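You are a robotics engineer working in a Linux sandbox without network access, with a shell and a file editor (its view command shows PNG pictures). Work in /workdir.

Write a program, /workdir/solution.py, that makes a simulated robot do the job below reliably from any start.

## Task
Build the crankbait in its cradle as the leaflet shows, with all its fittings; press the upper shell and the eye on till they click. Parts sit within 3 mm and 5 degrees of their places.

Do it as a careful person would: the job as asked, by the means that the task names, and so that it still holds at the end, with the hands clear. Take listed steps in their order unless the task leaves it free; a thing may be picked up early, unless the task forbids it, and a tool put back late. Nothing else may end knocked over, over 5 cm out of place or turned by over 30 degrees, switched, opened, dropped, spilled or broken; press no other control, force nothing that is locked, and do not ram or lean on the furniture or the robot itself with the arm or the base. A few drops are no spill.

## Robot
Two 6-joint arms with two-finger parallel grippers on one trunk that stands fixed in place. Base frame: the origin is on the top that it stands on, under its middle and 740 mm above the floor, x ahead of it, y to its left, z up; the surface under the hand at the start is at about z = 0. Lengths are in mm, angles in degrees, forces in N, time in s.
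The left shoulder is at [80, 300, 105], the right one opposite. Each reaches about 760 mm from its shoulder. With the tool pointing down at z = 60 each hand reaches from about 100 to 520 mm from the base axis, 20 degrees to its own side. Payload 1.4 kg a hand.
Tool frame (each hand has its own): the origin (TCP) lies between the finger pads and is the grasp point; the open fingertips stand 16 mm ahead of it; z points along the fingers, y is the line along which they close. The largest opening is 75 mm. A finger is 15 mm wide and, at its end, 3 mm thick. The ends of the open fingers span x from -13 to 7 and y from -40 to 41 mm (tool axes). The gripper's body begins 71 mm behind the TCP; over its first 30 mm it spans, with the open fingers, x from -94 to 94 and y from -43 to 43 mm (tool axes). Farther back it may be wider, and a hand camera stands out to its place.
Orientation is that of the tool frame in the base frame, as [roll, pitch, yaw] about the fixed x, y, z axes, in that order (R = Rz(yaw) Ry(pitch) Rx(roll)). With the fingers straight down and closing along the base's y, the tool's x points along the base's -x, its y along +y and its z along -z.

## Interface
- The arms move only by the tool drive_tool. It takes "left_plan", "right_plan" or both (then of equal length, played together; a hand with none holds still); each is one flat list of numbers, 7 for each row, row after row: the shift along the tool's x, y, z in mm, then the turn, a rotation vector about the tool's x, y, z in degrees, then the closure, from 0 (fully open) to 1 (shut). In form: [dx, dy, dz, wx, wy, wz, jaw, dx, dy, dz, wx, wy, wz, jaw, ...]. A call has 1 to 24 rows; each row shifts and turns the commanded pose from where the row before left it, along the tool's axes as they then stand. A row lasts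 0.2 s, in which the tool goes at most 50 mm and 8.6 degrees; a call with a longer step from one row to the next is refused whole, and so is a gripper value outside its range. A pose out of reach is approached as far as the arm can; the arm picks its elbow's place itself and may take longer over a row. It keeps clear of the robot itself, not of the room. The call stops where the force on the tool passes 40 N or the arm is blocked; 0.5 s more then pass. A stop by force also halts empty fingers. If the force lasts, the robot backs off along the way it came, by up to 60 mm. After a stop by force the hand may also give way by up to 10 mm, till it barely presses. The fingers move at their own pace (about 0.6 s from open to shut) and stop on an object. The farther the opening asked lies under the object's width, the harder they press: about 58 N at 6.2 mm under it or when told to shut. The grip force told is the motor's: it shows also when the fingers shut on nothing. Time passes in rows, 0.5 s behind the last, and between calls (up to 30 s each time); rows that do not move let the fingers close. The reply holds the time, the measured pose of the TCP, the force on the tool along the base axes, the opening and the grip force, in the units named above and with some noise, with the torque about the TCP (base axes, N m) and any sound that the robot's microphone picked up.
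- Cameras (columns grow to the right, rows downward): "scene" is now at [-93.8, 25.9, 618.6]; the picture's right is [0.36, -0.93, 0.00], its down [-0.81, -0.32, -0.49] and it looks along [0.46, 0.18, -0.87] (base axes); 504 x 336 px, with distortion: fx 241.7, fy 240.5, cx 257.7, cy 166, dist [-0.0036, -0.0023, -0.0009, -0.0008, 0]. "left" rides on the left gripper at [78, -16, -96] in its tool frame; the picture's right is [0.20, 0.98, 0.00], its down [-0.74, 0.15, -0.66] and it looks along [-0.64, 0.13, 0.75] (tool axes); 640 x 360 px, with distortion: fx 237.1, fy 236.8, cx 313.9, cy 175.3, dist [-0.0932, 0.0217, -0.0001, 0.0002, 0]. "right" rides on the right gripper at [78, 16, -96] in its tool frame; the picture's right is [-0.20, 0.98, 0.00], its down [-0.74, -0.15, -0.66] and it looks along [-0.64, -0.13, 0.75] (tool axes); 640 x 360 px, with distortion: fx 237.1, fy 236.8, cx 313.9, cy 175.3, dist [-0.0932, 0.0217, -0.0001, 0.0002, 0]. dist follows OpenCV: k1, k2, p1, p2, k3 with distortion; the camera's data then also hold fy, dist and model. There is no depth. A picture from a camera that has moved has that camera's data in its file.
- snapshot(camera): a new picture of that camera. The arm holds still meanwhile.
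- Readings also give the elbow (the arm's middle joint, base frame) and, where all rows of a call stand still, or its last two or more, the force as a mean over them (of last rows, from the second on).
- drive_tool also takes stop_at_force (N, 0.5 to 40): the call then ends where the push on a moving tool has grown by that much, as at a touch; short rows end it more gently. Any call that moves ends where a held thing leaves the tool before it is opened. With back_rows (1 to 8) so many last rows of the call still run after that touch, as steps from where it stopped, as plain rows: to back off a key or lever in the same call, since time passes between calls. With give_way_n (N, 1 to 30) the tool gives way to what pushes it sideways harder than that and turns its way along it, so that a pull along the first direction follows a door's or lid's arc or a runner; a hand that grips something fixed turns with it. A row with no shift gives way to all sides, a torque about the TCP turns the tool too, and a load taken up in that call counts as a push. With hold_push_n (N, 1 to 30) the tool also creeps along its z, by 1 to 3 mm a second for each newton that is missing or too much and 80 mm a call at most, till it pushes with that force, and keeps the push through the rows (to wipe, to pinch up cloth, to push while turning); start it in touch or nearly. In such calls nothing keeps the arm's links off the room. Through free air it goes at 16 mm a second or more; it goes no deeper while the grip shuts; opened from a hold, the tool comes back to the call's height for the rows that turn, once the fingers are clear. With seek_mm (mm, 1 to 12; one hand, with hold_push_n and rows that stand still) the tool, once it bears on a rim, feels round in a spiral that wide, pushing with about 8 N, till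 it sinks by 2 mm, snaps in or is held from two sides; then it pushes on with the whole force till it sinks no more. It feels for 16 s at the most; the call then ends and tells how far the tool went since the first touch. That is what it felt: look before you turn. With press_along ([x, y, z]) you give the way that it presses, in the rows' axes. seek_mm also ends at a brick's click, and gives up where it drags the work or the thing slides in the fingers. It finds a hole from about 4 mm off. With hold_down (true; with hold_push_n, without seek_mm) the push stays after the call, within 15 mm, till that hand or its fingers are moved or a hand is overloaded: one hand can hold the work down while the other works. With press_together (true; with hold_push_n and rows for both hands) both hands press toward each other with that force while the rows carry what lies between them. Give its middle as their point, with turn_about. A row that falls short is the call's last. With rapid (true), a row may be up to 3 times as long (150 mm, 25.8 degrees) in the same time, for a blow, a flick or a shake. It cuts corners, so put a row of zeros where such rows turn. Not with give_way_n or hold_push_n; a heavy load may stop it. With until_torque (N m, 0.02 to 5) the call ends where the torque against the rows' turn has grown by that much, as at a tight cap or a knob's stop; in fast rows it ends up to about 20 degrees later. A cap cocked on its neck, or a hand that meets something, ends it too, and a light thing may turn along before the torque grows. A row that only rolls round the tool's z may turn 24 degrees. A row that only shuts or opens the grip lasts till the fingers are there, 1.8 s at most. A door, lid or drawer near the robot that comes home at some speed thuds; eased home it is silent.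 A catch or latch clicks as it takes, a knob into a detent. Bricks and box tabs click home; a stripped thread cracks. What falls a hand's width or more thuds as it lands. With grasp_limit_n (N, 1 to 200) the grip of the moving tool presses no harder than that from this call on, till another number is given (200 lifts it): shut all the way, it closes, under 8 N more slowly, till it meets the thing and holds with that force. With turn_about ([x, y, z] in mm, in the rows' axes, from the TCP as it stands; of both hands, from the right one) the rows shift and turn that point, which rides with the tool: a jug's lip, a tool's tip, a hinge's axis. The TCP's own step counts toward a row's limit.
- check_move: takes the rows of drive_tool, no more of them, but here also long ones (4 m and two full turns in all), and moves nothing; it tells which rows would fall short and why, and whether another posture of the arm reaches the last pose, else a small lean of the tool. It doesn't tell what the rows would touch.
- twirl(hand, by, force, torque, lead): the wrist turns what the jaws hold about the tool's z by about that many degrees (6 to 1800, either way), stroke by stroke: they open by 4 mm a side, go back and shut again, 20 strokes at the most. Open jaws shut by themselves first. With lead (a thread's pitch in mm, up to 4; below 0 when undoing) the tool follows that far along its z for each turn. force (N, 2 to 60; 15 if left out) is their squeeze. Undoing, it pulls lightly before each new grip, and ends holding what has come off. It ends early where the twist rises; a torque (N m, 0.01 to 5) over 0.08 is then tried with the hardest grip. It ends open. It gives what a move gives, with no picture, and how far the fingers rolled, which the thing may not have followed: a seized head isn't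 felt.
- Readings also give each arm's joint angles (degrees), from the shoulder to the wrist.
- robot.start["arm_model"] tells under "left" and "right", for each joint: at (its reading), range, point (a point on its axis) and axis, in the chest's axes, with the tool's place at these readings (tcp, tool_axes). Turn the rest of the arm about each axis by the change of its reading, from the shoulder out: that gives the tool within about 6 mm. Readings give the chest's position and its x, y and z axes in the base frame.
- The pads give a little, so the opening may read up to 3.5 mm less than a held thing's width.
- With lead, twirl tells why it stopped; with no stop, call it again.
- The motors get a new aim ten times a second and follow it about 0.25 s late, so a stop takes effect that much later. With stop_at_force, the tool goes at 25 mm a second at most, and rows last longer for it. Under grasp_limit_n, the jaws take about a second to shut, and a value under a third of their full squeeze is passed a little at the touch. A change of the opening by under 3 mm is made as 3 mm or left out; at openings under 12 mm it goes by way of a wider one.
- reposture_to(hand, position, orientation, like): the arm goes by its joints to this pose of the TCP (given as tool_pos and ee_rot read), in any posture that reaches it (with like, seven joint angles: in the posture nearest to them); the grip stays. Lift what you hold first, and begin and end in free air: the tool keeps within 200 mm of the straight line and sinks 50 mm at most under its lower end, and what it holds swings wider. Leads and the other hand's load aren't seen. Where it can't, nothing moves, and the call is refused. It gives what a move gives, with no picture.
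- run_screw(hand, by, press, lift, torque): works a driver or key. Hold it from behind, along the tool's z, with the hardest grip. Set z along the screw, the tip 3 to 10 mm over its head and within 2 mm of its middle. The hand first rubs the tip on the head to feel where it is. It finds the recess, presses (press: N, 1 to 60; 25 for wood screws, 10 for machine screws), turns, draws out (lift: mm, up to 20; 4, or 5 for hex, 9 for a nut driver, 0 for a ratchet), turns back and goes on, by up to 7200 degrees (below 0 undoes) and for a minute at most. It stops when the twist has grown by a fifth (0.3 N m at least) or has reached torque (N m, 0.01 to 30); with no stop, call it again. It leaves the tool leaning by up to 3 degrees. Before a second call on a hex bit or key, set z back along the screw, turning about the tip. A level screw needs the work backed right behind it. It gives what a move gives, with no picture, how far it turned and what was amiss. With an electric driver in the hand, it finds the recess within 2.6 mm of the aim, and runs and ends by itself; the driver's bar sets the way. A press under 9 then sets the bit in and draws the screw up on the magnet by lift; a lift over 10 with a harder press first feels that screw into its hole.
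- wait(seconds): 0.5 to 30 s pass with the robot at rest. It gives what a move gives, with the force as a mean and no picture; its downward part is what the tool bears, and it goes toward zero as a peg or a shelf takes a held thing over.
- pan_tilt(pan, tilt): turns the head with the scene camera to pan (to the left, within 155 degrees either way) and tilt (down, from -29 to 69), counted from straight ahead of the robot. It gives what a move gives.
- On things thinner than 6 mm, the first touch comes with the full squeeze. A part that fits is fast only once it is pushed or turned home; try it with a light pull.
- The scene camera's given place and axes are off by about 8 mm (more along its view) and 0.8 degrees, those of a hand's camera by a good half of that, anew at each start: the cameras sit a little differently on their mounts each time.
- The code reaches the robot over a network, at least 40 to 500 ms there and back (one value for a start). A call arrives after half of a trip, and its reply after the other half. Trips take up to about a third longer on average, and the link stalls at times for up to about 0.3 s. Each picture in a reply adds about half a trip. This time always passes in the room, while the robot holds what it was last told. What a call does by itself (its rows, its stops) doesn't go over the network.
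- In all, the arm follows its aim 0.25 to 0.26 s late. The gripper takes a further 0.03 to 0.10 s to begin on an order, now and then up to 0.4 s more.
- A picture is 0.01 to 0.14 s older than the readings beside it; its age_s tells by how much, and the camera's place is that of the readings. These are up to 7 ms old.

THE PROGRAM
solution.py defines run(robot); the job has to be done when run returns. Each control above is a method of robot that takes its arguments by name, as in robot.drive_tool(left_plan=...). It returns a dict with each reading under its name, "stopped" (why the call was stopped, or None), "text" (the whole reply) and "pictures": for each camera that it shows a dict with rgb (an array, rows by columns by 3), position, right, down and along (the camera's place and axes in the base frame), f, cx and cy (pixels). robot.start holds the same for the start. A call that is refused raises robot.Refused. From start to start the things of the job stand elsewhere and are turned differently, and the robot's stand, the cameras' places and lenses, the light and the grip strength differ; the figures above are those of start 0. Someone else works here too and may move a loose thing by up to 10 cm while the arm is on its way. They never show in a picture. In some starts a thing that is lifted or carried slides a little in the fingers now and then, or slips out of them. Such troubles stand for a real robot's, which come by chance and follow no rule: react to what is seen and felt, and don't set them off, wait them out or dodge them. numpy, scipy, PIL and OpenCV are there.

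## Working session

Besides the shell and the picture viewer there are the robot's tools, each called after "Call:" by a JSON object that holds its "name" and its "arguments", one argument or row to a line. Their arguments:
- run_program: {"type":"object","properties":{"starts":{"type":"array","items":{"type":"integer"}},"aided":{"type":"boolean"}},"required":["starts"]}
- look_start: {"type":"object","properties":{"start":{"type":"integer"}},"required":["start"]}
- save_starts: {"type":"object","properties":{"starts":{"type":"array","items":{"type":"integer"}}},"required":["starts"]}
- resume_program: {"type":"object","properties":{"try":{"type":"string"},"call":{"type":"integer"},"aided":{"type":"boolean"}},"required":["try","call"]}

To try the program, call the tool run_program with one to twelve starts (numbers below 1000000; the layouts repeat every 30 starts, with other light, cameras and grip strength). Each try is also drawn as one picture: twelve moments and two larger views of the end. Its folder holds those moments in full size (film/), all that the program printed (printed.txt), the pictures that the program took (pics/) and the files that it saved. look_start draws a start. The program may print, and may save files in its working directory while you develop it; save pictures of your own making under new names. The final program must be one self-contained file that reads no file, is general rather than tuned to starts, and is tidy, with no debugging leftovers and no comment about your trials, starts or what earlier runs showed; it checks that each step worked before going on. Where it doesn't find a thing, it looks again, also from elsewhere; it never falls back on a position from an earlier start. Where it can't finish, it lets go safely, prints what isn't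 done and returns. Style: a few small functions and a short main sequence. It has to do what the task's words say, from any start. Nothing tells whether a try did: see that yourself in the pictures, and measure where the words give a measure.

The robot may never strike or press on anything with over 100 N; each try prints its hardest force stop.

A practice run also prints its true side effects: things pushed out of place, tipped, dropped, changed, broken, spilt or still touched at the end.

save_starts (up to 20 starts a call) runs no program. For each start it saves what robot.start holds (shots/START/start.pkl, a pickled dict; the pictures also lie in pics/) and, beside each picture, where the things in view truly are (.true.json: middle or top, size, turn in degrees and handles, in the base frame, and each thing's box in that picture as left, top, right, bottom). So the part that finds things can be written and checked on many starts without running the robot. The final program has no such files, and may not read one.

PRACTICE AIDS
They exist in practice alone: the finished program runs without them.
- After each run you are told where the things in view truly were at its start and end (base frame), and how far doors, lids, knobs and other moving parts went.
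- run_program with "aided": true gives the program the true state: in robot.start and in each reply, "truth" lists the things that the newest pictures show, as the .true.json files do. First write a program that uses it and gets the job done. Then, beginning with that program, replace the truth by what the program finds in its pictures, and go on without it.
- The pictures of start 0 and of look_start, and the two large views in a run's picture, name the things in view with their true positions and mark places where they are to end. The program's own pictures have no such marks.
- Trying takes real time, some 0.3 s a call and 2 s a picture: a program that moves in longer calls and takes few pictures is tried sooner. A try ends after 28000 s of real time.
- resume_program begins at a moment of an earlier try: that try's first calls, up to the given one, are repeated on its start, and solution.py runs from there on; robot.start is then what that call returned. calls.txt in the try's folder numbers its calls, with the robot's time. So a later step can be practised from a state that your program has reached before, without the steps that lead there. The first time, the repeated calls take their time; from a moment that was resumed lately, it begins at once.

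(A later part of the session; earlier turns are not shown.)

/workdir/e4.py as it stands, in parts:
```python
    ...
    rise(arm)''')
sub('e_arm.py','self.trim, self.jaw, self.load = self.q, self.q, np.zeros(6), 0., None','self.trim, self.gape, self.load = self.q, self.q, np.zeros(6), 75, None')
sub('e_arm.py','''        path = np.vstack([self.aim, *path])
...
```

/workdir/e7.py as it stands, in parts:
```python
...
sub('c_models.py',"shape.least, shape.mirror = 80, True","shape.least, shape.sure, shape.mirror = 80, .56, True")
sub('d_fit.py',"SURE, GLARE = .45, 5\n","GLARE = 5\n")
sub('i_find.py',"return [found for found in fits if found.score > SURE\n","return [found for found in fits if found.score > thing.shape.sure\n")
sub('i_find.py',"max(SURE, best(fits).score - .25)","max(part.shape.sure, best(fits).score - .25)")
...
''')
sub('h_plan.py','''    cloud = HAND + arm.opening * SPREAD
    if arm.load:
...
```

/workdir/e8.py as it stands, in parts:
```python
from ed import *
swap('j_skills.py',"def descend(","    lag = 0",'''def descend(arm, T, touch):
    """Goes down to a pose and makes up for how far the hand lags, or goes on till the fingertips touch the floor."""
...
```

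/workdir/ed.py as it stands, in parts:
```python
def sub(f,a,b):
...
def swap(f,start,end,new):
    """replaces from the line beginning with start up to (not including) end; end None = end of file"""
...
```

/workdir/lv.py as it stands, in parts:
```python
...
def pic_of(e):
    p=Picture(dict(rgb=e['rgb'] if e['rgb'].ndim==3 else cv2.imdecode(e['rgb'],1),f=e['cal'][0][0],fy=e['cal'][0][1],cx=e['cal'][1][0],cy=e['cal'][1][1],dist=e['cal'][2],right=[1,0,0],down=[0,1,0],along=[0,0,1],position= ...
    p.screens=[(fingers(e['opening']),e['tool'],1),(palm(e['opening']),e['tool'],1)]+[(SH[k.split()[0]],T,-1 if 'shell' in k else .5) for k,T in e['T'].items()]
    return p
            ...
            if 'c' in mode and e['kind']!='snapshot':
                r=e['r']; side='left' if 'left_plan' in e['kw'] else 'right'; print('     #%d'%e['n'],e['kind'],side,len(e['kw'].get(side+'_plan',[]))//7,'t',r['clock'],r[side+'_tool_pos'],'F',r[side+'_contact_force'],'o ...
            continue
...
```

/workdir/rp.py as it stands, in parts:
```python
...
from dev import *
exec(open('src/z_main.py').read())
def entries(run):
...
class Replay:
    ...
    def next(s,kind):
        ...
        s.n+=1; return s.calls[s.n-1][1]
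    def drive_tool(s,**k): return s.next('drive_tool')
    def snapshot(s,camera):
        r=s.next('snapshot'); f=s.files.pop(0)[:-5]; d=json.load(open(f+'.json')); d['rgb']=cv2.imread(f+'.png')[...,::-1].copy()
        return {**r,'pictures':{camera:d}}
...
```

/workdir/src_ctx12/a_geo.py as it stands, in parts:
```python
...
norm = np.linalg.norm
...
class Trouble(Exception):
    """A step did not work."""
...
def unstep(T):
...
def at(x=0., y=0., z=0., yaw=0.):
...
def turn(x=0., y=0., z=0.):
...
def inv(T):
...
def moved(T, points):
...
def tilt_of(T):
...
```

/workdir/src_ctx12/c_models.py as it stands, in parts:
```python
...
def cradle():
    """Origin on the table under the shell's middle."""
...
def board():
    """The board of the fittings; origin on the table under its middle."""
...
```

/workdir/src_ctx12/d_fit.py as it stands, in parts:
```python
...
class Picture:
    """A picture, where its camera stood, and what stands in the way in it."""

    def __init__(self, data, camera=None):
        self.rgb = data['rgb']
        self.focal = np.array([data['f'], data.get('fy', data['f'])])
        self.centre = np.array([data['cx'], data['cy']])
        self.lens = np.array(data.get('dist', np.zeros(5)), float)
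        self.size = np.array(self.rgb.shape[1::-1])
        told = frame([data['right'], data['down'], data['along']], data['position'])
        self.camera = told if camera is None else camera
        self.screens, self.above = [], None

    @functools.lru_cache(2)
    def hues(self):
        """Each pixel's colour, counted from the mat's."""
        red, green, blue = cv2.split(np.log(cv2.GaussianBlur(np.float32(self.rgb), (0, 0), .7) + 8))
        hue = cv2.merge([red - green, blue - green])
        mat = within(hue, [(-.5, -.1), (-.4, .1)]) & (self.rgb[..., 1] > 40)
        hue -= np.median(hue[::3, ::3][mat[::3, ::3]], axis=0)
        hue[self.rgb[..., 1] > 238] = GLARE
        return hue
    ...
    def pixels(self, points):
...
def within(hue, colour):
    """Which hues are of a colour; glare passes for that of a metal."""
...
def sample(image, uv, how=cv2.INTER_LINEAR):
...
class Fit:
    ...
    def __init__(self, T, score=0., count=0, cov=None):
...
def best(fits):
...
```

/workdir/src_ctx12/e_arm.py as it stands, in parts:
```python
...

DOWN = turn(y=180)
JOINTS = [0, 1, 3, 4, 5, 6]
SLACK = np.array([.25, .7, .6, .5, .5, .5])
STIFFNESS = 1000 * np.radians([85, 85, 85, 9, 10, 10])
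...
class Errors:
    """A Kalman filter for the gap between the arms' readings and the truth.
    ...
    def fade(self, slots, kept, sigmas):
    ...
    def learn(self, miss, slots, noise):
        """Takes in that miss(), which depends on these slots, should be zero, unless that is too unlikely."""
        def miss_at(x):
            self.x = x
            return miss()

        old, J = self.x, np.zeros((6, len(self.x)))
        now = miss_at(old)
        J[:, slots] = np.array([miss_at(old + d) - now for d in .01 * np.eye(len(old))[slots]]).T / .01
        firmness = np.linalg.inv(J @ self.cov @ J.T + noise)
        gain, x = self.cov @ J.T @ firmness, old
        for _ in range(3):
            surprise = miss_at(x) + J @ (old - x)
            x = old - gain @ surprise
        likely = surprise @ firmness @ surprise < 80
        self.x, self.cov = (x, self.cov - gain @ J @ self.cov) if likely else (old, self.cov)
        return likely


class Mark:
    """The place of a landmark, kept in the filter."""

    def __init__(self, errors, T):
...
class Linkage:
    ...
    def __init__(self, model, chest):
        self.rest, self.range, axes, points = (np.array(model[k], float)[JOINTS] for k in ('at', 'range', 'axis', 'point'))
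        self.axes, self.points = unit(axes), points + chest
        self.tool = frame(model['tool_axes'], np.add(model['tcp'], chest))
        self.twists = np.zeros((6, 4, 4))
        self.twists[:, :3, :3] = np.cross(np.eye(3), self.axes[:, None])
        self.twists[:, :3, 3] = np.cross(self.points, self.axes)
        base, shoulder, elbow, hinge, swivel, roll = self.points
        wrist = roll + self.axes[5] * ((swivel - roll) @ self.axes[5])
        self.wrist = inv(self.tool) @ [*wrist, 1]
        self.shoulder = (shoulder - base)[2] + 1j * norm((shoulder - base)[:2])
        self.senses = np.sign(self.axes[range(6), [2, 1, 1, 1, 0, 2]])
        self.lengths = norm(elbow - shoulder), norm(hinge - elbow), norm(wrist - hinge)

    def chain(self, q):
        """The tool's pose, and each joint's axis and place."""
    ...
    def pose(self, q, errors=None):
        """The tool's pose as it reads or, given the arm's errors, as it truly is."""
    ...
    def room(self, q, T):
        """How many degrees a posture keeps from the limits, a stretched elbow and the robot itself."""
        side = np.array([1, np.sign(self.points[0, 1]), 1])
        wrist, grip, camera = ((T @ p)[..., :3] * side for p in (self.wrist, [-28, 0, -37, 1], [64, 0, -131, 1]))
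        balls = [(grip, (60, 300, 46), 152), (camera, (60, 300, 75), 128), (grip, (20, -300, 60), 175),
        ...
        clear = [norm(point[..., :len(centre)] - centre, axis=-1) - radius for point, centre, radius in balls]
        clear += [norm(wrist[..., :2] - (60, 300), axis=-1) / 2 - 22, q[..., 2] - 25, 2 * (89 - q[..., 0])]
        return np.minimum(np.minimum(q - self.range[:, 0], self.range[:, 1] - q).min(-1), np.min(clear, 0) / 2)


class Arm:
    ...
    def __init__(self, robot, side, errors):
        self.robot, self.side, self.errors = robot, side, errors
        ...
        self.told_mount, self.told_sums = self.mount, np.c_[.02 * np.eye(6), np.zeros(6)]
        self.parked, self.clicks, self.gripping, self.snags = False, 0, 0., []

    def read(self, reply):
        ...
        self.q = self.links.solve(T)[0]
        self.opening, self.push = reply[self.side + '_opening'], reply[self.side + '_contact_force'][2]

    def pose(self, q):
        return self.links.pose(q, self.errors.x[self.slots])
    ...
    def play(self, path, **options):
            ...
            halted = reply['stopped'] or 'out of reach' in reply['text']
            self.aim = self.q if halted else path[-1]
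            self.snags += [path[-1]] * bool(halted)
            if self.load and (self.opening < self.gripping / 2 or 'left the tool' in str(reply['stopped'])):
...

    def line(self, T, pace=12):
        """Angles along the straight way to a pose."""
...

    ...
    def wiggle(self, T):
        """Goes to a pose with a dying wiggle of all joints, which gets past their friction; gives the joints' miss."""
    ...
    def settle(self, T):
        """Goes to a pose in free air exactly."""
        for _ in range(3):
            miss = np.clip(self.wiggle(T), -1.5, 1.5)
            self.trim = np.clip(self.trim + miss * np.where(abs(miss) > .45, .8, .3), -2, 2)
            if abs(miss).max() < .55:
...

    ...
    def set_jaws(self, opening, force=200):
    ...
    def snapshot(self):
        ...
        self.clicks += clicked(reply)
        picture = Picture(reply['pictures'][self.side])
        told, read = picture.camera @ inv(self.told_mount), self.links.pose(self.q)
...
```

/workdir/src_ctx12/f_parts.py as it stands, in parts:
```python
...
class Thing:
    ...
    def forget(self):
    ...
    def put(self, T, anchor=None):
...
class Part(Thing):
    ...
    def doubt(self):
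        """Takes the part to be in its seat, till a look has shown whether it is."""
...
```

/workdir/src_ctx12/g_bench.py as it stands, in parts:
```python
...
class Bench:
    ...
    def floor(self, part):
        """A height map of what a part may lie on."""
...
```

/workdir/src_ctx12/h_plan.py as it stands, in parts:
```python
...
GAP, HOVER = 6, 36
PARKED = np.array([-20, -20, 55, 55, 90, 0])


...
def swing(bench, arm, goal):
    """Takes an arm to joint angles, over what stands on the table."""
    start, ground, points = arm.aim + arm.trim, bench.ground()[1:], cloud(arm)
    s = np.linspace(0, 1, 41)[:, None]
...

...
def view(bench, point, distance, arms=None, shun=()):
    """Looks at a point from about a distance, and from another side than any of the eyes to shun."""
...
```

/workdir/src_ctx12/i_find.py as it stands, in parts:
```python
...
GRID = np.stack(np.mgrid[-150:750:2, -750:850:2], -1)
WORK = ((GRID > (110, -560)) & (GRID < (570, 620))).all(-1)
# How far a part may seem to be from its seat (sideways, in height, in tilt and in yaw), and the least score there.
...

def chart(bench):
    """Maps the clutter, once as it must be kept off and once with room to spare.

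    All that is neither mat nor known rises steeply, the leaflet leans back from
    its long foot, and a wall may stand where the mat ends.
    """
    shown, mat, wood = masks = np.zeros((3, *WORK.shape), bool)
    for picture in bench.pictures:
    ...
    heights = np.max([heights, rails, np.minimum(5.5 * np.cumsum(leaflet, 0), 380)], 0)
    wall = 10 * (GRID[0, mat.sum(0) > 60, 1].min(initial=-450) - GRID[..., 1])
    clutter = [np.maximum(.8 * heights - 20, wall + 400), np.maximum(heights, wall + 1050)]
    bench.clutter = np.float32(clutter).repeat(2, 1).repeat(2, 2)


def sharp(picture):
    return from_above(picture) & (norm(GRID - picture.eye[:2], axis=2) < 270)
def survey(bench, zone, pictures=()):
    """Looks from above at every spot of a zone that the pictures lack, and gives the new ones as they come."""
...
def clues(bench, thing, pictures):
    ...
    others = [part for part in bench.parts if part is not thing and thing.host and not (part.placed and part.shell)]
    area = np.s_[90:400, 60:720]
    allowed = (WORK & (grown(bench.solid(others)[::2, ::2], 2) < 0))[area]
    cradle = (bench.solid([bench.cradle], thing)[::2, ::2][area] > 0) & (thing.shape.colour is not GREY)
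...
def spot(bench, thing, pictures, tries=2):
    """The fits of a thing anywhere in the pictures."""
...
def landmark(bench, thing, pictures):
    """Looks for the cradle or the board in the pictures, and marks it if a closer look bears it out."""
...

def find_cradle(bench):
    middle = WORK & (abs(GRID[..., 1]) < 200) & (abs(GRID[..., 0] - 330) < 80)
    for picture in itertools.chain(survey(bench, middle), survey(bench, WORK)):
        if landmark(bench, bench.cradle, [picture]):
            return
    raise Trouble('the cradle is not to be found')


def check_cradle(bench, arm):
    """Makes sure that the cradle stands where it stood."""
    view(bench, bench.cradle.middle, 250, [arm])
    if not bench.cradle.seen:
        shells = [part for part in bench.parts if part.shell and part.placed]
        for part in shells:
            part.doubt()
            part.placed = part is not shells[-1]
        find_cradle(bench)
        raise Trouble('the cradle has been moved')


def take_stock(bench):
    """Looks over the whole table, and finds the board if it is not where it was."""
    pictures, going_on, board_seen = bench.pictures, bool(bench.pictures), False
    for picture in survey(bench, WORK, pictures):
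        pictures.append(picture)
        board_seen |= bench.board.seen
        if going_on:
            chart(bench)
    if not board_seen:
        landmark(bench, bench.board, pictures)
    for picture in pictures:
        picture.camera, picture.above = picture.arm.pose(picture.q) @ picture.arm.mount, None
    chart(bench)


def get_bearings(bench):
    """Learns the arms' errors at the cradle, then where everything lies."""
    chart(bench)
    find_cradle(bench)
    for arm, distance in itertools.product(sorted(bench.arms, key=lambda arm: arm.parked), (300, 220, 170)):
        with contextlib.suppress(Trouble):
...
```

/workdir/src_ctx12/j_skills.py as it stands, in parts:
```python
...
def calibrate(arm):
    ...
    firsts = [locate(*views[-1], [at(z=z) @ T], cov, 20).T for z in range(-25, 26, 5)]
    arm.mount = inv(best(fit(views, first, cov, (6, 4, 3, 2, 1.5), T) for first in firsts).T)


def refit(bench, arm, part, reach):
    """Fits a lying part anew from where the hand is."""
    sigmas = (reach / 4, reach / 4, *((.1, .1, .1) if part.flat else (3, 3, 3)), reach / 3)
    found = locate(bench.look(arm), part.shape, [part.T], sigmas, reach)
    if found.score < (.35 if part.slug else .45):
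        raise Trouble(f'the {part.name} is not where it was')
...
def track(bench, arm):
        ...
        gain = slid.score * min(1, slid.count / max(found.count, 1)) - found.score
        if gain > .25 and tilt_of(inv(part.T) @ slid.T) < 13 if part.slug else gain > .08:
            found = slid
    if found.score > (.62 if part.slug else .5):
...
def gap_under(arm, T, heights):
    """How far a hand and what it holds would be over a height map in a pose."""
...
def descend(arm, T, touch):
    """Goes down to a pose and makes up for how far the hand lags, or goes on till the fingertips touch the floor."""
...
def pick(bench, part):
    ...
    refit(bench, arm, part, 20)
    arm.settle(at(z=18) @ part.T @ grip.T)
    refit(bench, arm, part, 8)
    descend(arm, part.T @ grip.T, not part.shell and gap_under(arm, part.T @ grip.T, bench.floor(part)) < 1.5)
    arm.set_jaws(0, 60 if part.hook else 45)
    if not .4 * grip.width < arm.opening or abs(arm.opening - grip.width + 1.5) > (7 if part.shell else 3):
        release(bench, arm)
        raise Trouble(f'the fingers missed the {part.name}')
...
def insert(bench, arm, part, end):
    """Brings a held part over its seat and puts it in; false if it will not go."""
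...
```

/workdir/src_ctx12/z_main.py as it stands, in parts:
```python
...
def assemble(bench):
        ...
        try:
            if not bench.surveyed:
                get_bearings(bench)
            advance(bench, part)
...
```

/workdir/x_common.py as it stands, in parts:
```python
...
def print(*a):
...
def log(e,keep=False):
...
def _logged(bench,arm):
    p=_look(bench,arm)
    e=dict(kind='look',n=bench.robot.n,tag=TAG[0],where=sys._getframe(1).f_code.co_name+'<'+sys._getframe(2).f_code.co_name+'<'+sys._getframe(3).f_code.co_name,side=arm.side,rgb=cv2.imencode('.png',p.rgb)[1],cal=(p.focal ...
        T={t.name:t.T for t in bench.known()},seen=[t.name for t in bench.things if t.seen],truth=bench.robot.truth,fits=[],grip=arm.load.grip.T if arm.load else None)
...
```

```bash
cd /workdir && cat > e13a.py <<'EOF'
from ed import *
# 1 white balance
sub('d_fit.py',"""        self.screens, self.above = [], None

    @functools.lru_cache(2)
    def hues(self):
        \"\"\"Each pixel's colour, counted from the mat's.\"\"\"
        red, green, blue = cv2.split(np.log(cv2.GaussianBlur(np.float32(self.rgb), (0, 0), .7) + 8))
        hue = cv2.merge([red - green, blue - green])
        mat = within(hue, [(-.5, -.1), (-.4, .1)]) & (self.rgb[..., 1] > 40)
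        hue -= np.median(hue[::3, ::3][mat[::3, ::3]], axis=0)
""","""        self.cast, self.screens, self.above = cast, [], None

    @functools.lru_cache(2)
    def hues(self):
        \"\"\"Each pixel's colour, counted from the cast: the colour in which its camera shows the mat.\"\"\"
        red, green, blue = cv2.split(np.log(cv2.GaussianBlur(np.float32(self.rgb), (0, 0), .7) + 8))
        hue = cv2.merge([red - green, blue - green]) - np.float32(self.cast)
""")
sub('d_fit.py',"def __init__(self, data, camera=None):","def __init__(self, data, camera=None, cast=(0, 0)):")
sub('e_arm.py',"picture = Picture(reply['pictures'][self.side])","picture = Picture(reply['pictures'][self.side], cast=self.cast)")
sub('e_arm.py',"""        self.parked, self.clicks, self.gripping, self.snags = False, 0, 0., []
""","""        self.parked = self.adrift = False
        self.cast, self.clicks, self.gripping, self.snags = (0, 0), 0, 0., []
""")
sub('j_skills.py',"""    \"\"\"Finds where a camera truly sits on its hand, from how the fingers show.\"\"\"""",
"""    \"\"\"Finds from how the fingers show where a camera truly sits on its hand, and what colour the mat has in it.\"\"\"""")
sub('j_skills.py',"""for first in firsts).T)

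""","""for first in firsts).T)
    hues = picture.hues()
    cast = np.median(sample(hues, picture.pixels(moved(inv(arm.mount), views[-1][1].inner))[None])[0], 0) - (.2, .11)
    for reach in (.08, .05):
        cast = np.median(np.vstack([hues[norm(hues - cast, axis=2) < reach], cast]), 0)
    arm.cast = cast

""")
# 2 wall
sub('e_arm.py',"""        self.lengths = norm(elbow""","""        self.fence = FENCE if self.points[0, 1] < 0 else np.inf
        self.lengths = norm(elbow""")
sub('e_arm.py',"""DOWN = turn(y=180)
""","""DOWN = turn(y=180)
FENCE = 485  # how far out the right hand may go, unless the board shows that the table goes on
""")
sub('e_arm.py',"""a stretched elbow and the robot itself.\"\"\"""","""a stretched elbow, the fence and the robot itself.\"\"\"""")
sub('e_arm.py',"""        clear += [norm(wrist[..., :2] - (60""","""        clear += [self.fence - radius - point[..., 1] for point, radius in [(wrist, 60), (grip, 75), (camera, 45)]]
        clear += [norm(wrist[..., :2] - (60""")
swap('i_find.py',"    All that is neither mat nor known rises steeply","    shown, mat, wood = masks","""    All that is neither mat nor known rises steeply, and the leaflet leans back from its long foot.
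    \"\"\"
""")
sub('i_find.py',"""    wall = 10 * (GRID[0, mat.sum(0) > 60, 1].min(initial=-450) - GRID[..., 1])
    clutter = [np.maximum(.8 * heights - 20, wall + 400), np.maximum(heights, wall + 1050)]
    bench.clutter = np.float32(clutter).repeat(2, 1).repeat(2, 2)
""","""    bench.clutter = np.float32([.8 * heights - 20, heights]).repeat(2, 1).repeat(2, 2)
""")
sub('i_find.py',"WORK = ((GRID > (110, -560)) & (GRID < (570, 620))).all(-1)","WORK = ((GRID > (30, -700)) & (GRID < (570, 690))).all(-1)")
sub('i_find.py',"""def sharp(picture):""","""def inside_fence(bench):
    return WORK & (GRID[..., 1] > 80 - bench.arms[1].links.fence)


def sharp(picture):""")
sub('i_find.py',"""    area = np.s_[90:400, 60:720]
    allowed = (WORK & (grown""","""    area = np.s_[50:400, 10:760]
    allowed = ((inside_fence(bench) if thing.host else WORK) & (grown""")
swap('i_find.py',"def find_cradle(bench):",None,'''def find_cradle(bench):
    """Finds the cradle anew; the shells in it are then to be checked."""
    shells = [part for part in bench.parts if part.shell and part.placed]
    for part in shells:
        part.doubt()
        part.placed = part is not shells[-1]
    middle = WORK & (abs(GRID[..., 1]) < 200) & (abs(GRID[..., 0] - 330) < 80)
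    for picture in itertools.chain(survey(bench, middle), survey(bench, inside_fence(bench))):
        if landmark(bench, bench.cradle, [picture]):
            return
    raise Trouble('the cradle is not to be found')


def check_cradle(bench, arm):
    """Makes sure that the cradle stands where it stood."""
    view(bench, bench.cradle.middle, 250, [arm])
    if not bench.cradle.seen:
        if bench.surveyed:
            find_cradle(bench)
        raise Trouble('the cradle has been moved')


def take_stock(bench):
    """Looks over the whole table, and finds the board if it is not where it was."""
    pictures, going_on, board_seen = bench.pictures, bool(bench.pictures), False
    for _ in range(2):
        for picture in survey(bench, inside_fence(bench), pictures):
            pictures.append(picture)
            board_seen |= bench.board.seen
            if going_on:
                chart(bench)
        board_seen = board_seen or landmark(bench, bench.board, pictures)
        if board_seen:
            bench.arms[1].links.fence = max(FENCE, 330 - bench.board.T[1, 3])
    for picture in pictures:
        picture.camera, picture.above = picture.arm.pose(picture.q) @ picture.arm.mount, None
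    chart(bench)


def learn_errors(bench):
    """Learns the arms' errors afresh from how the cradle shows; the first arm looks again in case it was moved."""
    for arm in bench.arms:
        bench.errors.fade(arm.slots, 0, Errors.ARM)
    bench.board.forget()
    find_cradle(bench)
    first, second = sorted(bench.arms, key=lambda arm: arm.parked)
    bench.pictures = []
    for arm, distance in [(first, 300), (first, 170), (second, 300), (second, 220), (second, 170), (first, 220)]:
        with contextlib.suppress(Trouble):
            shun = [picture.eye for picture in bench.pictures[-1:]]
            bench.pictures.append(view(bench, bench.cradle.middle, distance, [arm], shun))
        if not bench.cradle.seen:
            check_cradle(bench, arm)
        chart(bench)


def get_bearings(bench):
    """Learns the arms' errors, then where everything lies."""
    chart(bench)
    learn_errors(bench)
    take_stock(bench)
    for part in sorted(bench.parts, key=lambda part: (part.on_board is None, part.small)):
        if part.grip:
            continue
        if part.on_board is not None and bench.board.known:
            part.anchor, part.offset, part.flat = bench.board, part.on_board, True
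        elif (found := best(spot(bench, part, bench.pictures, 3 if part.small else 1))).score:
            part.put(found.T)
    chart(bench)
    bench.surveyed = True
''')
# 3, 4 resync
sub('e_arm.py',"""        self.opening, self.push = reply[self.side + '_opening'], reply[self.side + '_contact_force'][2]
""","""        self.opening, self.push = reply[self.side + '_opening'], reply[self.side + '_contact_force'][2]
        self.tangled = abs(np.array(reply[self.side + '_joint angles'])[JOINTS] - self.q).max() > 30
""")
sub('e_arm.py',"""            self.aim = self.q if halted else path[-1]
""","""            self.aim, self.adrift = (self.q, True) if halted else (path[-1], self.adrift)
""")
sub('e_arm.py',"""    def line(self, T, pace=12):""","""    def reset_aim(self):
        \"\"\"Tells the robot the aim outright. Rows count from its last command, and a stop of either arm shifts that.\"\"\"
        aim = PARKED if self.tangled else self.aim
        T = self.links.pose(aim)
        angles = Rotation.from_matrix(T[:3, :3]).as_euler('xyz', degrees=True)
        with contextlib.suppress(self.robot.Refused):
            self.read(self.robot.reposture_to(hand=self.side, position=T[:3, 3].tolist(), orientation=angles.tolist(),
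                                              like=np.insert(aim, 2, 0).tolist()))
            self.aim, self.trim, self.adrift = aim, np.zeros(6), False

    def line(self, T, pace=12):""")
sub('h_plan.py',"PARKED = np.array([-20, -20, 55, 55, 90, 0])\n","")
sub('e_arm.py',"SLACK = np","PARKED = np.array([-20, -20, 55, 55, 90, 0])\nSLACK = np")
sub('h_plan.py',"""    start, ground, points = arm.aim""","""    if arm.parked or arm.adrift or abs(arm.trim).max() > 1.5:
        arm.reset_aim()
    start, ground, points = arm.aim""")
sub('e_arm.py',"""            miss = np.clip(self.wiggle(T), -1.5, 1.5)
            self.trim = np.clip(self.trim + miss * np.where(abs(miss) > .45, .8, .3), -2, 2)""",
"""            miss = np.clip(self.wiggle(T), -3, 3)
            self.trim = np.clip(self.trim + miss * np.where(abs(miss) > .45, .8, .3), -5, 5)""")
sub('j_skills.py',"""    arm.settle(at(z=18) @ part.T @ grip.T)
    refit(bench, arm, part, 8)
    descend(arm, part.T @ grip.T, not part.shell and gap_under(arm, part.T @ grip.T, bench.floor(part)) < 1.5)
    arm.set_jaws(0, 60 if part.hook else 45)
    if not .4 * grip.width < arm.opening or abs(arm.opening - grip.width + 1.5) > (7 if part.shell else 3):
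""","""    for _ in range(3):
        arm.settle(at(z=23 if part.shell else 18) @ part.T @ grip.T)
        refit(bench, arm, part, 8)
        if norm((part.T @ grip.T - arm.T)[:2, 3]) < 2.5:
            break
    descend(arm, part.T @ grip.T, not part.shell and gap_under(arm, part.T @ grip.T, bench.floor(part)) < 1.5)
    if (arm.T - part.T @ grip.T)[2, 3] > 6:
        raise Trouble(f'the fingers did not get down to the {part.name}')
    arm.set_jaws(0, 60 if part.hook else 45)
    if not .4 * grip.width < arm.opening or abs(arm.opening - grip.width + 1.5) > (7 if part.shell else 3):
""")
sub('z_main.py',"""            if not bench.surveyed:
                get_bearings(bench)""","""            if not bench.surveyed or part.tries == 11:
                get_bearings(bench)""")
sub('i_find.py',"""    chart(bench)
    learn_errors(bench)""","""    bench.surveyed = False
    chart(bench)
    learn_errors(bench)""")
# 8 track
sub('j_skills.py',"""        if gain > .25 and tilt_of(inv(part.T) @ slid.T) < 13 if part.slug else gain > .08:
""","""        swing = norm(unstep(inv(part.T) @ slid.T)[3:])
        if gain > (.15 if part.slug else .03) + swing / 100 and not (part.slug and swing > 13):
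""")
EOF
python e13a.py; python - <<'EOF'
s=open('/workdir/rp.py').read()
s=s.replace("    def drive_tool(s,**k): return s.next('drive_tool')\n","    def drive_tool(s,**k): return s.next('drive_tool')\n    def reposture_to(s,**k): return s.next('reposture_to')\n")
open('/workdir/rp.py','w').write(s)
s=open('/workdir/x_common.py').read()
s=s.replace("cal=(p.focal,p.centre,p.lens),","cal=(p.focal,p.centre,p.lens),cast=p.cast,")
open('/workdir/x_common.py','w').write(s)
s=open('/workdir/lv.py').read()
s=s.replace("position=[0,0,0]),e['camera'])\n","position=[0,0,0]),e['camera'],e.get('cast',(0,0)))\n    if 'cast' not in e:\n        h=p.hues()[::3,::3]; m=within(h,[(-.5,-.1),(-.4,.1)])&(p.rgb[::3,::3,1]>40); p.cast=np.median(h[m],0); Picture.hues.cache_clear()\n")
s=s.replace("side='left' if 'left_plan' in e['kw'] else 'right'; print('     #%d'","side='left' if 'left_plan' in e['kw'] or e['kw'].get('hand')=='left' else 'right'; print('     #%d'")
open('/workdir/lv.py','w').write(s)
EOF
cat dev.py | head -30; grep -n "reposture" x*.py | head
```

```text
import glob,pickle,sys,os
for _f in sorted(glob.glob('/workdir/src/[a-y]_*.py')): exec(compile(open(_f).read(),_f,'exec'))
from ld import snaps
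from scipy.optimize import least_squares
from mont import mont
np.set_printoptions(precision=2,suppress=True,linewidth=160)
def draw(pic,items,scale=2,crop=None,gamma=1,dots=True):
    im=(255*(pic.rgb/255)**gamma).astype(np.uint8)[...,::-1]
    im=cv2.resize(np.ascontiguousarray(im),None,fx=scale,fy=scale,interpolation=cv2.INTER_CUBIC)
    for k,(shape,T) in enumerate(items):
        _,uv,n,t=pic.edges(shape,T)
        if len(uv)==0: continue
        off,tr=find_edges(pic.image(shape.kind),uv,n,t,1.5)
        for u,o,w in zip(uv,off,tr):
            q=((u+.5)*scale-.5)
            cv2.circle(im,(int(q[0]*16),int(q[1]*16)),10,(255,80,0) if w>.3 and abs(o)<.6 else (255,0,255),-1,cv2.LINE_AA,4)
    if crop is not None:
        c,w,h=crop; im=cv2.getRectSubPix(im,(int(w*scale),int(h*scale)),(float(round(c[0]*scale)),float(round(c[1]*scale))))
    return np.ascontiguousarray(im[::-1,::-1])
def adjust(views,build,par,sig,Ts,covs,rounds=(3,2,1.5,1.5),mask=None):
    """views: list of lists of (pic,key); build(par,key)->Shape. Joint GN over poses and shape parameters."""
    par=np.array(par,float); par0=par.copy(); sig=np.array(sig,float); Ts=list(Ts); T0=list(Ts); n=len(par); free=np.nonzero(sig>0)[0]
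    for reach in rounds:
        cache={}
        def sh(j,key):
            if (j,key) not in cache:
                q=par.copy()
                if j>=0: q[j]+=.02
                cache[j,key]=build(q,key)
            return cache[j,key]
x7.py:17:        r=robot.reposture_to(hand='left',position=robot.last['left_tool_pos'],orientation=robot.last['left_ee_rot'],like=robot.last['left_joint angles']); print(r['text'][:200],r['clock']-t,r['left_tool_pos']); arm.read(r); arm.aim=q
```

```bash
cd /workdir && python iv.py 024_start51 165 212 | cut -c1-170; python lv.py 024_start51 165 212 q
```

```text
165 refit<pick<advance r F-1 cbl  belief [  67.1 -152.1  -16.6] rot [ 53. -78.  53.] | true [  68. -152.  -16.] y-19 t90
168 pick<advance<advance r F1 cbl  belief [  65.8 -153.1  -16.6] rot [ 53. -78.  53.] | true [  66. -151.  -16.] y-20 t91
170 track<pick<advance r F-0 cbl s0.62 belief [  63.3 -153.3   16.9] rot [ 54. -77.  54.] | true [  64. -152.   18.] y-20 t91
172 track<hover<insert r F0 cl s0.92 belief [ 2.7 -3.3 38.9] rot [  1.  -1. -61.] | true [ 2. -3. 38.] y-139 t178
175 watch<line_up<work_in r F-0 cl  belief [-0.8  0.2 14.2] rot [ -0.  -0. -60.] | true [-2.  1. 14.] y-139 t179
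177 watch<line_up<work_in r F-0 cl  belief [-0.3 -1.1 14. ] rot [ -0.  -0. -60.] | true [-1. -0. 14.] y-139 t179
179 watch<line_up<work_in r F-0 cl  belief [ 0.9  1.2 14.6] rot [  0.  -0. -60.] | true [-0.  2. 14.] y-139 t179
181 watch<line_up<work_in r F-0 cl  belief [ 0.7 -0.9 13.8] rot [  0.  -0. -60.] | true [-0. -0. 14.] y-139 t179
184 watch<work_in<g r F2 cl  belief [0.4 0.5 9.1] rot [  0.  -0. -60.] | true [-0.  2. 10.] y-139 t179
188 track<hover<insert r F1 cl s0.86 belief [ 2.   1.6 41.3] rot [  1.  -0. -60.] | true [ 1.  3. 40.] y-139 t179
190 watch<line_up<work_in r F-1 cl  belief [-0.4  0.3 13.6] rot [  0.  -0. -60.] | true [-1.  2. 12.] y-139 t179
193 watch<work_in<g r F0 cl  belief [ 0.5  0.7 10.5] rot [  1.  -0. -60.] | true [-0.  2. 10.] y-139 t179
197 track<hover<insert r F0 cl s0.89 belief [ 0.7  0.7 41.5] rot [  1.  -0. -60.] | true [-0.  2. 40.] y-139 t179
199 watch<line_up<work_in r F1 cl  belief [-0.1  0.2 14.6] rot [  0.  -0. -60.] | true [-1.  1. 14.] y-139 t179
202 watch<work_in<g r F-0 cl  belief [ 0.5  0.7 10.6] rot [  1.   0. -60.] | true [-0.  2. 10.] y-139 t179
206 track<set_down<g r F0 b s0.93 belief [-119.9 -344.6    5.5] rot [  0. -10. -27.] | true [-119. -346.    4.] y-106 t171
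208 track<set_down<g r F-1 b s0.88 belief [-124.4 -348.5   -7.1] rot [ -2.  -9. -27.] | true [-123. -351.   -8.] y-106 t172
  >> work_in False [ 0.   0.8 10.1] q [ 47.  41.  88.  27.  44. 117.]
  >> work_in False [-0.4  0.9 10.5] q [ 47.  41.  88.  27.  43. 117.]
  >> work_in False [-0.5  0.9 10.5] q [ 47.  41.  88.  27.  43. 117.]
  >> set_down 
```

```bash
cd /workdir && python iv.py 024_start51 637 760 | cut -c1-150; python lv.py 024_start51 637 760 q; python iv.py 024_start35 456 558 | cut -c1-150;  python lv.py 024_start35 456 558 q
```

```text
640 refit<pick<advance l F-1 b s0.90 belief [  31.2 -287.8  -16. ] rot [ 0.  0. 54.] | true [  34. -289.  -16.] y-110 t0
642 refit<pick<advance l F-0 b s0.94 belief [  30.8 -287.6  -16. ] rot [ 0.  0. 54.] | true [  34. -289.  -16.] y-110 t0
646 pick<advance<advance l F1 b  belief [  30.9 -287.7  -16. ] rot [ 0. -0. 54.] | true [  34. -288.  -16.] y-110 t0
648 track<pick<advance l F1 cb s0.80 belief [  31.8 -289.3   19.5] rot [-1. -0. 54.] | true [  35. -290.   20.] y-110 t0
650 track<hover<insert l F0 cbu s0.44 belief [ 2.1 -7.5 36. ] rot [-1.  0. 15.] | true [-0. -8. 37.] y-149 t2
652 track<watch<line_up l F-0 cbu s0.53 belief [ 3.  -2.   8.7] rot [-0.  0. 15.] | true [ 0. -2.  9.] y-149 t2
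654 track<watch<line_up l F-1 cbu s0.70 belief [ 3.7 -1.3  8.6] rot [-0. -0. 15.] | true [ 0. -2.  9.] y-149 t0
656 track<watch<line_up l F-0 cbu s0.61 belief [ 0.2 -2.6  8.2] rot [-0.  0. 15.] | true [-3. -3.  9.] y-148 t5
658 track<watch<line_up l F-1 cbu s0.60 belief [ 1.3 -1.7  7.7] rot [-0.  0. 15.] | true [-2. -2.  8.] y-148 t7
661 track<watch<work_in l F2 cbu s0.81 belief [ 1.  -3.7  4.2] rot [-1.  0. 15.] | true [-3. -4.  5.] y-148 t8
665 track<hover<insert l F0 cbu s0.49 belief [ 1.3 -1.1 37. ] rot [-0.  1. 16.] | true [ 0. -1. 35.] y-148 t1
667 track<watch<line_up l F-0 cbu s0.55 belief [ 3.2 -2.2  9.5] rot [-0.  0. 15.] | true [ 1. -2.  7.] y-149 t2
669 track<watch<line_up l F-0 cbu s0.65 belief [ 1.3 -1.8  8.9] rot [-0. -0. 15.] | true [-1. -2.  7.] y-149 t1
671 track<watch<line_up l F-0 cbu s0.62 belief [-0.4 -1.5  8.6] rot [-0.  0. 15.] | true [-3. -2.  6.] y-149 t6
673 track<watch<line_up l F0 cbu s0.62 belief [ 0.8 -1.7  8.1] rot [-0.  0. 15.] | true [-2. -2.  6.] y-149 t7
676 track<watch<work_in l F3 cbu s0.83 belief [-0.5 -1.8  7. ] rot [-0.  0. 15.] | true [-3. -2.  5.] y-149 t8
680 track<hover<insert l F0 cbu s0.64 belief [ 1.2 -1.3 36.1] rot [-0.  1. 15.] | true [-1. -1. 35.] y-149 t3
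682 track<watch<line_up l F-0 cbu s0.78 belief [ 2.3 -1.3  8.8] rot [-0.  0. 15.] | true [ 0. -1.  7.] y-149 t3
684 track<watch<line_up l F0 cbu s0.63 belief [ 1.  -2.5  8.3] rot [-0.  0. 15.] | true [-2. -3.  7.] y-149 t6
686 track<watch<line_up l F-1 cbu s0.67 belief [ 1.8 -1.6  7.6] rot [-0.  0. 16.] | true [-1. -2.  6.] y-149 t6
689 track<watch<work_in l F4 cbu s0.76 belief [-0.2 -2.5  6.6] rot [-0.  0. 16.] | true [-3. -3.  5.] y-149 t7
693 track<set_down<g l F1 cb s0.67 belief [ -80.3 -139.2  -10.6] rot [-0.  0.  2.] | true [ -78. -142.  -14.] y-163 t3
695 track<set_down<g l F-0 cb s0.60 belief [ -81.5 -141.2  -29.4] rot [ 0. -0.  1.] | true [ -79. -145.  -33.] y-163 t4
701 view<examine<find l F-2 cbu s0.94 belief [ -82.3 -142.   -30.6] rot [0. 0. 2.] | true [ -79. -145.  -34.] y-163 t0
703 view<examine<find l F1 b s0.85 belief [ -80.6 -141.5  -29.2] rot [ 4. -1.  1.] | true [ -79. -145.  -34.] y-163 t0
706 refit<pick<advance l F0 b s0.97 belief [ -78.9 -141.   -34. ] rot [   0.    0. -117.] | true [ -79. -145.  -34.] y-163 t0
708 refit<pick<advance l F0 b s0.96 belief [ -79.7 -141.6  -34. ] rot [   0.    0. -116.] | true [ -79. -145.  -34.] y-163 t0
712 pick<advance<advance l F-1 b  belief [ -79.7 -141.6  -34. ] rot [   0.    0. -116.] | true [ -80. -145.  -34.] y-163 t1
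714 track<pick<advance l F-1 b s0.95 belief [ -79.8 -142.2    1.1] rot [   0.   -0. -116.] | true [ -80. -145.    1.] y-163 t1
716 track<hover<insert l F0 cbu s0.44 belief [ 4.9 -3.1 40. ] rot [-1. -2. -1.] | true [ 2. -3. 40.] y-48 t1
718 track<watch<line_up l F-1 cbu s0.65 belief [ 1.8 -1.6  8.6] rot [-1.  0.  0.] | true [-1. -2.  9.] y-47 t1
721 track<watch<work_in l F1 cbu s0.75 belief [ 3.  -1.4  2.4] rot [-1. -1. -1.] | true [-1. -2.  3.] y-48 t3
726 view<seated<g l F1 cbu  belief [ 2.2 -1.2  0. ] rot [0. 0. 0.] | true [-1. -2.  3.] y-48 t0
728 view<seated<g l F0 cbu s0.73 belief [ 2.3 -1.3  0. ] rot [0. 0. 0.] | true [-1. -2.  3.] y-48 t0
731 hover<press<g l F-1 cbu  belief [ 0.7 -0.9  0. ] rot [0. 0. 0.] | true [-1. -2.  3.] y-48 t0
733 press<g<<genexpr> l F-0 cb  belief [ 0.7 -0.9  0. ] rot [0. 0. 0.] | true [-1. -2.  3.] y-48 t0
738 view<examine<find l F1 cbu s0.97 belief [ 0.7 -0.9  0. ] rot [0. 0. 0.] | true [ 0. -2.  3.] y-47 t0
740 view<examine<find l F-2 cbu s0.75 belief [ 2.4 -2.8 -0.3] rot [-3. -1. -3.] | true [ 0. -2.  3.] y-47 t0
743 refit<pick<advance l F-2 cbu s0.72 belief [ 3.7 -1.7  2.9] rot [ -2.  -6. -17.] | true [ 0. -2.  3.] y-47 t0
745 refit<pick<advance l F-0 cbu s0.70 belief [ 4.2 -1.8  1.9] rot [ -2.  -6. -17.] | true [ 0. -2.  3.] y-47 t0
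748 pick<advance<advance l F0 cbu  belief [ 4.6 -1.9  1.3] rot [ -2.  -8. -16.] | true [ 0. -0.  3.] y-44 t0
750 track<pick<advance l F-0 cbu s0.41 belief [ 6.5 -0.8 38.8] rot [ -2.  -8. -16.] | true [ 2. -1. 40.] y-44 t1
752 track<set_down<g l F-1 cb s0.70 belief [ -80.9 -132.1  -14.8] rot [ 1. -1.  1.] | true [ -82. -136.  -14.] y-26 t7
754 track<set_down<g l F0 cb s0.73 belief [ -81.4 -141.1  -29.6] rot [-0. -0.  1.] | true [ -82. -145.  -28.] y-26 t4
760 view<examine<find l F-1 cbu s0.95 belief [ -82.6 -139.5  -35. ] rot [ 0. -0.  2.] | true [ -83. -144.  -34.] y-26 t0
  >> press True (0, 0)
  >> work_in False [-3.7 -1.9  6.8] q [ 20.  15. 109.  74.  80.  34.]
  >> work_in False [-2.4  0.4  6.9] q [ 20.  15. 110.  74.  80.  34.]
  >> work_in False [-3.7 -0.5  8.1] q [ 20.  15. 110.  74.  80.  34.]
  >> set_down 
  >> work_in True [ 1.  -0.   2.4] q [ 25.  15. 109.  73.  85.  24.]
  >> seated True
  >> press False (0, 0)
  >> set_down 
460 refit<pick<advance r F2 b s0.92 belief [-266.4  -82.1  -16. ] rot [  0.   0. 179.] | true [-267.  -89.  -16.] y-180 t0
462 refit<pick<advance r F0 b s0.97 belief [-266.6  -81.9  -16. ] rot [ -0.   0. 180.] | true [-267.  -89.  -16.] y-180 t0
467 pick<advance<advance r F-1 b  belief [-266.6  -81.9  -16. ] rot [ -0.   0. 179.] | true [-267.  -88.  -16.] y-180 t0
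469 track<pick<advance r F-0 b s0.93 belief [-266.8  -80.2   20.8] rot [  0.  -0. 180.] | true [-267.  -87.   21.] y-180 t0
471 track<hover<insert r F-2 cbu s0.87 belief [-1.3 -0.9 41.7] rot [   1.   -1. -135.] | true [-3. -1. 42.] y-135 t1
473 track<watch<line_up r F-1 cbu s0.78 belief [0.2 1.9 7.8] rot [  -0.    1. -135.] | true [-1.  1.  8.] y-135 t2
475 track<watch<line_up r F-1 cbu s0.73 belief [ 0.5 -0.   8.4] rot [   0.    0. -135.] | true [-1. -1.  8.] y-135 t3
478 track<watch<work_in r F2 cbu s0.72 belief [ 1.5 -0.   4.3] rot [   1.    0. -135.] | true [ 0. -1.  4.] y-135 t2
483 view<seated<g r F0 cu  belief [1.  0.4 0. ] rot [ 0.  0. -1.] | true [0. 0. 3.] y-135 t0
485 view<seated<g r F2 cu s0.58 belief [1.1 0.8 0. ] rot [ 0.  0. -1.] | true [0. 0. 3.] y-135 t0
488 hover<press<g r F0 cu  belief [0.9 0.5 0. ] rot [ 0.  0. -1.] | true [0. 0. 3.] y-135 t0
490 press<g<<genexpr> r F-1 cu  belief [1.  0.4 0. ] rot [ 0.  0. -1.] | true [0. 0. 3.] y-135 t0
495 view<examine<find r F2 cbu s0.91 belief [1.  0.4 0. ] rot [ 0.  0. -1.] | true [0. 0. 3.] y-131 t0
497 view<examine<find r F-1 cu s0.46 belief [ 0.2  0.8 -1.3] rot [ 1.  3. -1.] | true [0. 0. 3.] y-131 t0
501 refit<pick<advance l F2 cbu s0.95 belief [1.8 1.3 2.8] rot [  4.  -1. 148.] | true [0. 0. 3.] y-131 t0
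503 refit<pick<advance l F-0 cbu s0.90 belief [-0.2  1.9 -0.7] rot [ 10.  -3. 147.] | true [0. 0. 3.] y-131 t0
506 pick<advance<advance l F3 cbu  belief [-0.7  1.9 -0.7] rot [  9.   0. 147.] | true [1. 0. 3.] y-129 t0
508 track<pick<advance l F0 cbu s0.85 belief [-1.   1.6 35.1] rot [ 10.   1. 147.] | true [ 0.  0. 38.] y-129 t0
510 track<set_down<g l F-0 cb s0.75 belief [-108.6  110.4  -14.5] rot [  0.  -1. -88.] | true [-114.  110.  -11.] y-4 t4
512 track<set_down<g l F0 cb s0.76 belief [-115.6  113.2  -28.9] rot [ -0.   0. -88.] | true [-121.  113.  -25.] y-5 t4
518 view<examine<find l F-1 cbu s0.00 belief [-114.2  113.6  -37. ] rot [  0.   0. -88.] | true [-120.  113.  -34.] y-4 t0
520 view<examine<find l F0 b s0.67 belief [-114.2  113.6  -37. ] rot [  0.   0. -88.] | true [-120.  113.  -34.] y-4 t0
522 view<examine<find l F-0 b s0.53 belief [-115.4  116.   -33.3] rot [  0.  -3. -88.] | true [-120.  113.  -34.] y-4 t0
525 refit<pick<advance l F0  s0.93 belief [-116.   115.9  -34. ] rot [-0.  0. 92.] | true [-120.  113.  -34.] y-4 t0
527 refit<pick<advance l F-1  s0.94 belief [-116.4  116.3  -34. ] rot [ 0. -0. 90.] | true [-120.  113.  -34.] y-4 t0
530 pick<advance<advance l F0   belief [-116.1  115.7  -34. ] rot [ 0. -0. 89.] | true [-119.  113.  -34.] y-5 t0
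532 track<pick<advance l F1  s0.78 belief [-115.1  115.6    2.2] rot [-0. -0. 89.] | true [-119.  113.    2.] y-5 t0
534 track<hover<insert l F0 cblu s0.74 belief [-2.8  3.2 33.8] rot [ -1.   0. 118.] | true [-4.  7. 33.] y22 t0
536 track<watch<line_up l F1 cbu s0.69 belief [ 1.7 -2.4  7. ] rot [ -0.  -0. 121.] | true [0. 1. 7.] y25 t1
538 track<watch<line_up l F-0 cbu s0.71 belief [ 1.  -2.9  7.5] rot [  0.  -0. 121.] | true [0. 0. 7.] y25 t2
541 track<watch<work_in l F2 cbu s0.64 belief [ 1.3 -3.7  4.4] rot [ -0.   1. 121.] | true [ 1. -2.  4.] y15 t4
546 view<seated<g l F-2 cbu  belief [ 1.4 -4.7  0. ] rot [0. 0. 2.] | true [ 1. -1.  3.] y15 t0
549 view<seated<g l F0 cu s0.59 belief [ 1.7 -4.8  0. ] rot [0. 0. 2.] | true [ 1. -1.  3.] y15 t0
552 hover<press<g l F-1 cbu  belief [ 1.3 -4.1  0. ] rot [0. 0. 1.] | true [ 1. -1.  3.] y15 t0
554 press<g<<genexpr> l F0 cb  belief [ 1.3 -4.1  0. ] rot [0. 0. 1.] | true [ 1. -1.  3.] y15 t0
  >> press True (0, 0)
  >> work_in True [-0.   0.7  4.4] q [48. 45. 63. 69. 70. 92.]
  >> seated True
  >> press False (0, 0)
  >> set_down 
  >> work_in True [ 0.2 -0.3  4.1] q [  51.    6.  118.   54.  103. -102.]
  >> seated True
  >> press True (0, 0)
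```

```bash
cd /workdir && python iv.py 024_start51 295 350 | cut -c1-150 | grep -v "line_up"; python lv.py 024_start51 295 400 q; python iv.py 024_start59 220 275 | cut -c1-150 | grep -v line_up;  python lv.py 024_start59 220 275 q
```

```text
297 refit<pick<advance l F-1 b s0.59 belief [  55.  -262.9  -13.5] rot [  -0.   -0. -166.] | true [  56. -263.  -14.] y77 t0
301 refit<pick<advance l F0 b s0.63 belief [  56.1 -263.3  -13.5] rot [   0.    0. -165.] | true [  56. -263.  -14.] y77 t0
304 pick<advance<advance l F-0 b  belief [  55.4 -263.   -13.5] rot [   0.    0. -165.] | true [  56. -265.  -14.] y76 t0
306 track<pick<advance l F-1 b s0.78 belief [  56.2 -264.4   18.2] rot [   0.   -1. -165.] | true [  56. -265.   18.] y76 t0
309 track<hover<insert l F-0 cl s0.98 belief [ 2.1 -2.5 39.6] rot [-1. -2. 59.] | true [ 1. -3. 40.] y-59 t3
318 watch<work_in<g l F1 cl  belief [-0.5 -0.6  9.4] rot [-1.  0. 61.] | true [-2. -3. 10.] y-59 t10
322 track<hover<insert l F-0 cl s0.94 belief [ 1.1  0.2 43.6] rot [-1. -0. 61.] | true [-0. -3. 44.] y-59 t10
331 watch<work_in<g l F2 cl  belief [-0.8 -0.9 10.2] rot [-0.  0. 60.] | true [-2. -4. 10.] y-59 t10
335 track<hover<insert l F0 cl s0.93 belief [ 1.7 -0.4 43. ] rot [-1. -0. 60.] | true [-0. -3. 42.] y-59 t10
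342 watch<work_in<g l F1 cl  belief [-0.4 -1.1 10.3] rot [-0.  1. 60.] | true [-2. -4. 10.] y-59 t10
346 track<set_down<g l F1 b s0.95 belief [-175.2 -139.6   10. ] rot [-1. -1. 32.] | true [-176. -142.   10.] y-87 t8
348 track<set_down<g l F-0 b s0.90 belief [-179.1 -141.6   -8.1] rot [-0. -0. 32.] | true [-180. -144.   -8.] y-87 t9
  >> work_in False [-0.9 -0.  10.2] q [ 2. 31. 96. 76. 60. 55.]
  >> work_in False [-1.3  0.2 10.4] q [ 2. 32. 96. 76. 60. 55.]
  >> work_in False [-1.2 -0.2 10.4] q [ 2. 32. 95. 76. 60. 55.]
  >> set_down 
  >> seated True
  >> work_in False [-2.1 -0.8 10.4] q [21. 26. 91. 71. 89. 18.]
  >> work_in True [-0.5  0.   1.7] q [21. 27. 92. 69. 89. 19.]
  >> seated True
222 pick<advance<advance l F-0 b  belief [-268.6  128.9   -1.5] rot [ 0.  0. 66.] | true [-267.  131.   -1.] y98 t0
224 track<pick<advance l F0 b s0.98 belief [-269.2  128.9   29.7] rot [-0. -0. 66.] | true [-268.  131.   30.] y98 t0
227 track<hover<insert l F-0 cl s0.92 belief [-1.6 -0.2 39.8] rot [ -1.  -0. -16.] | true [-3. -0. 40.] y16 t12
239 watch<work_in<g l F1 cl  belief [0.1 0.3 9.9] rot [  0.   1. -15.] | true [-2. -0. 10.] y17 t14
243 track<hover<insert l F1 cl s0.89 belief [-0.2 -1.3 42.2] rot [ -0.   1. -15.] | true [-3. -2. 41.] y17 t13
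254 watch<work_in<g l F2 cl  belief [-0.7  0.1 10.4] rot [  0.   1. -15.] | true [-2.  0. 10.] y18 t13
258 track<hover<insert l F1 cl s0.86 belief [-0.3 -1.9 41.3] rot [ -0.   0. -15.] | true [-3. -2. 41.] y18 t13
269 watch<work_in<g l F2 cl  belief [-1.1  0.2 10.5] rot [  0.   1. -15.] | true [-4.  0. 10.] y18 t14
273 track<set_down<g l F0 b s0.93 belief [-95.8 200.    6.3] rot [ -0.   1. -92.] | true [-93. 204.   6.] y-59 t13
275 track<set_down<g l F-0  s0.82 belief [-94.5 200.7  -8.9] rot [  0.   0. -93.] | true [-92. 206. -10.] y-61 t13
  >> work_in False [-0.2  0.3 10.3] q [ -8.  -5. 144.  34.  51. 100.]
  >> work_in False [-0.9 -0.1 10.5] q [ -8.  -6. 144.  34.  51. 102.]
  >> work_in False [-1.3 -0.1 10.5] q [ -8.  -6. 144.  34.  51. 102.]
```

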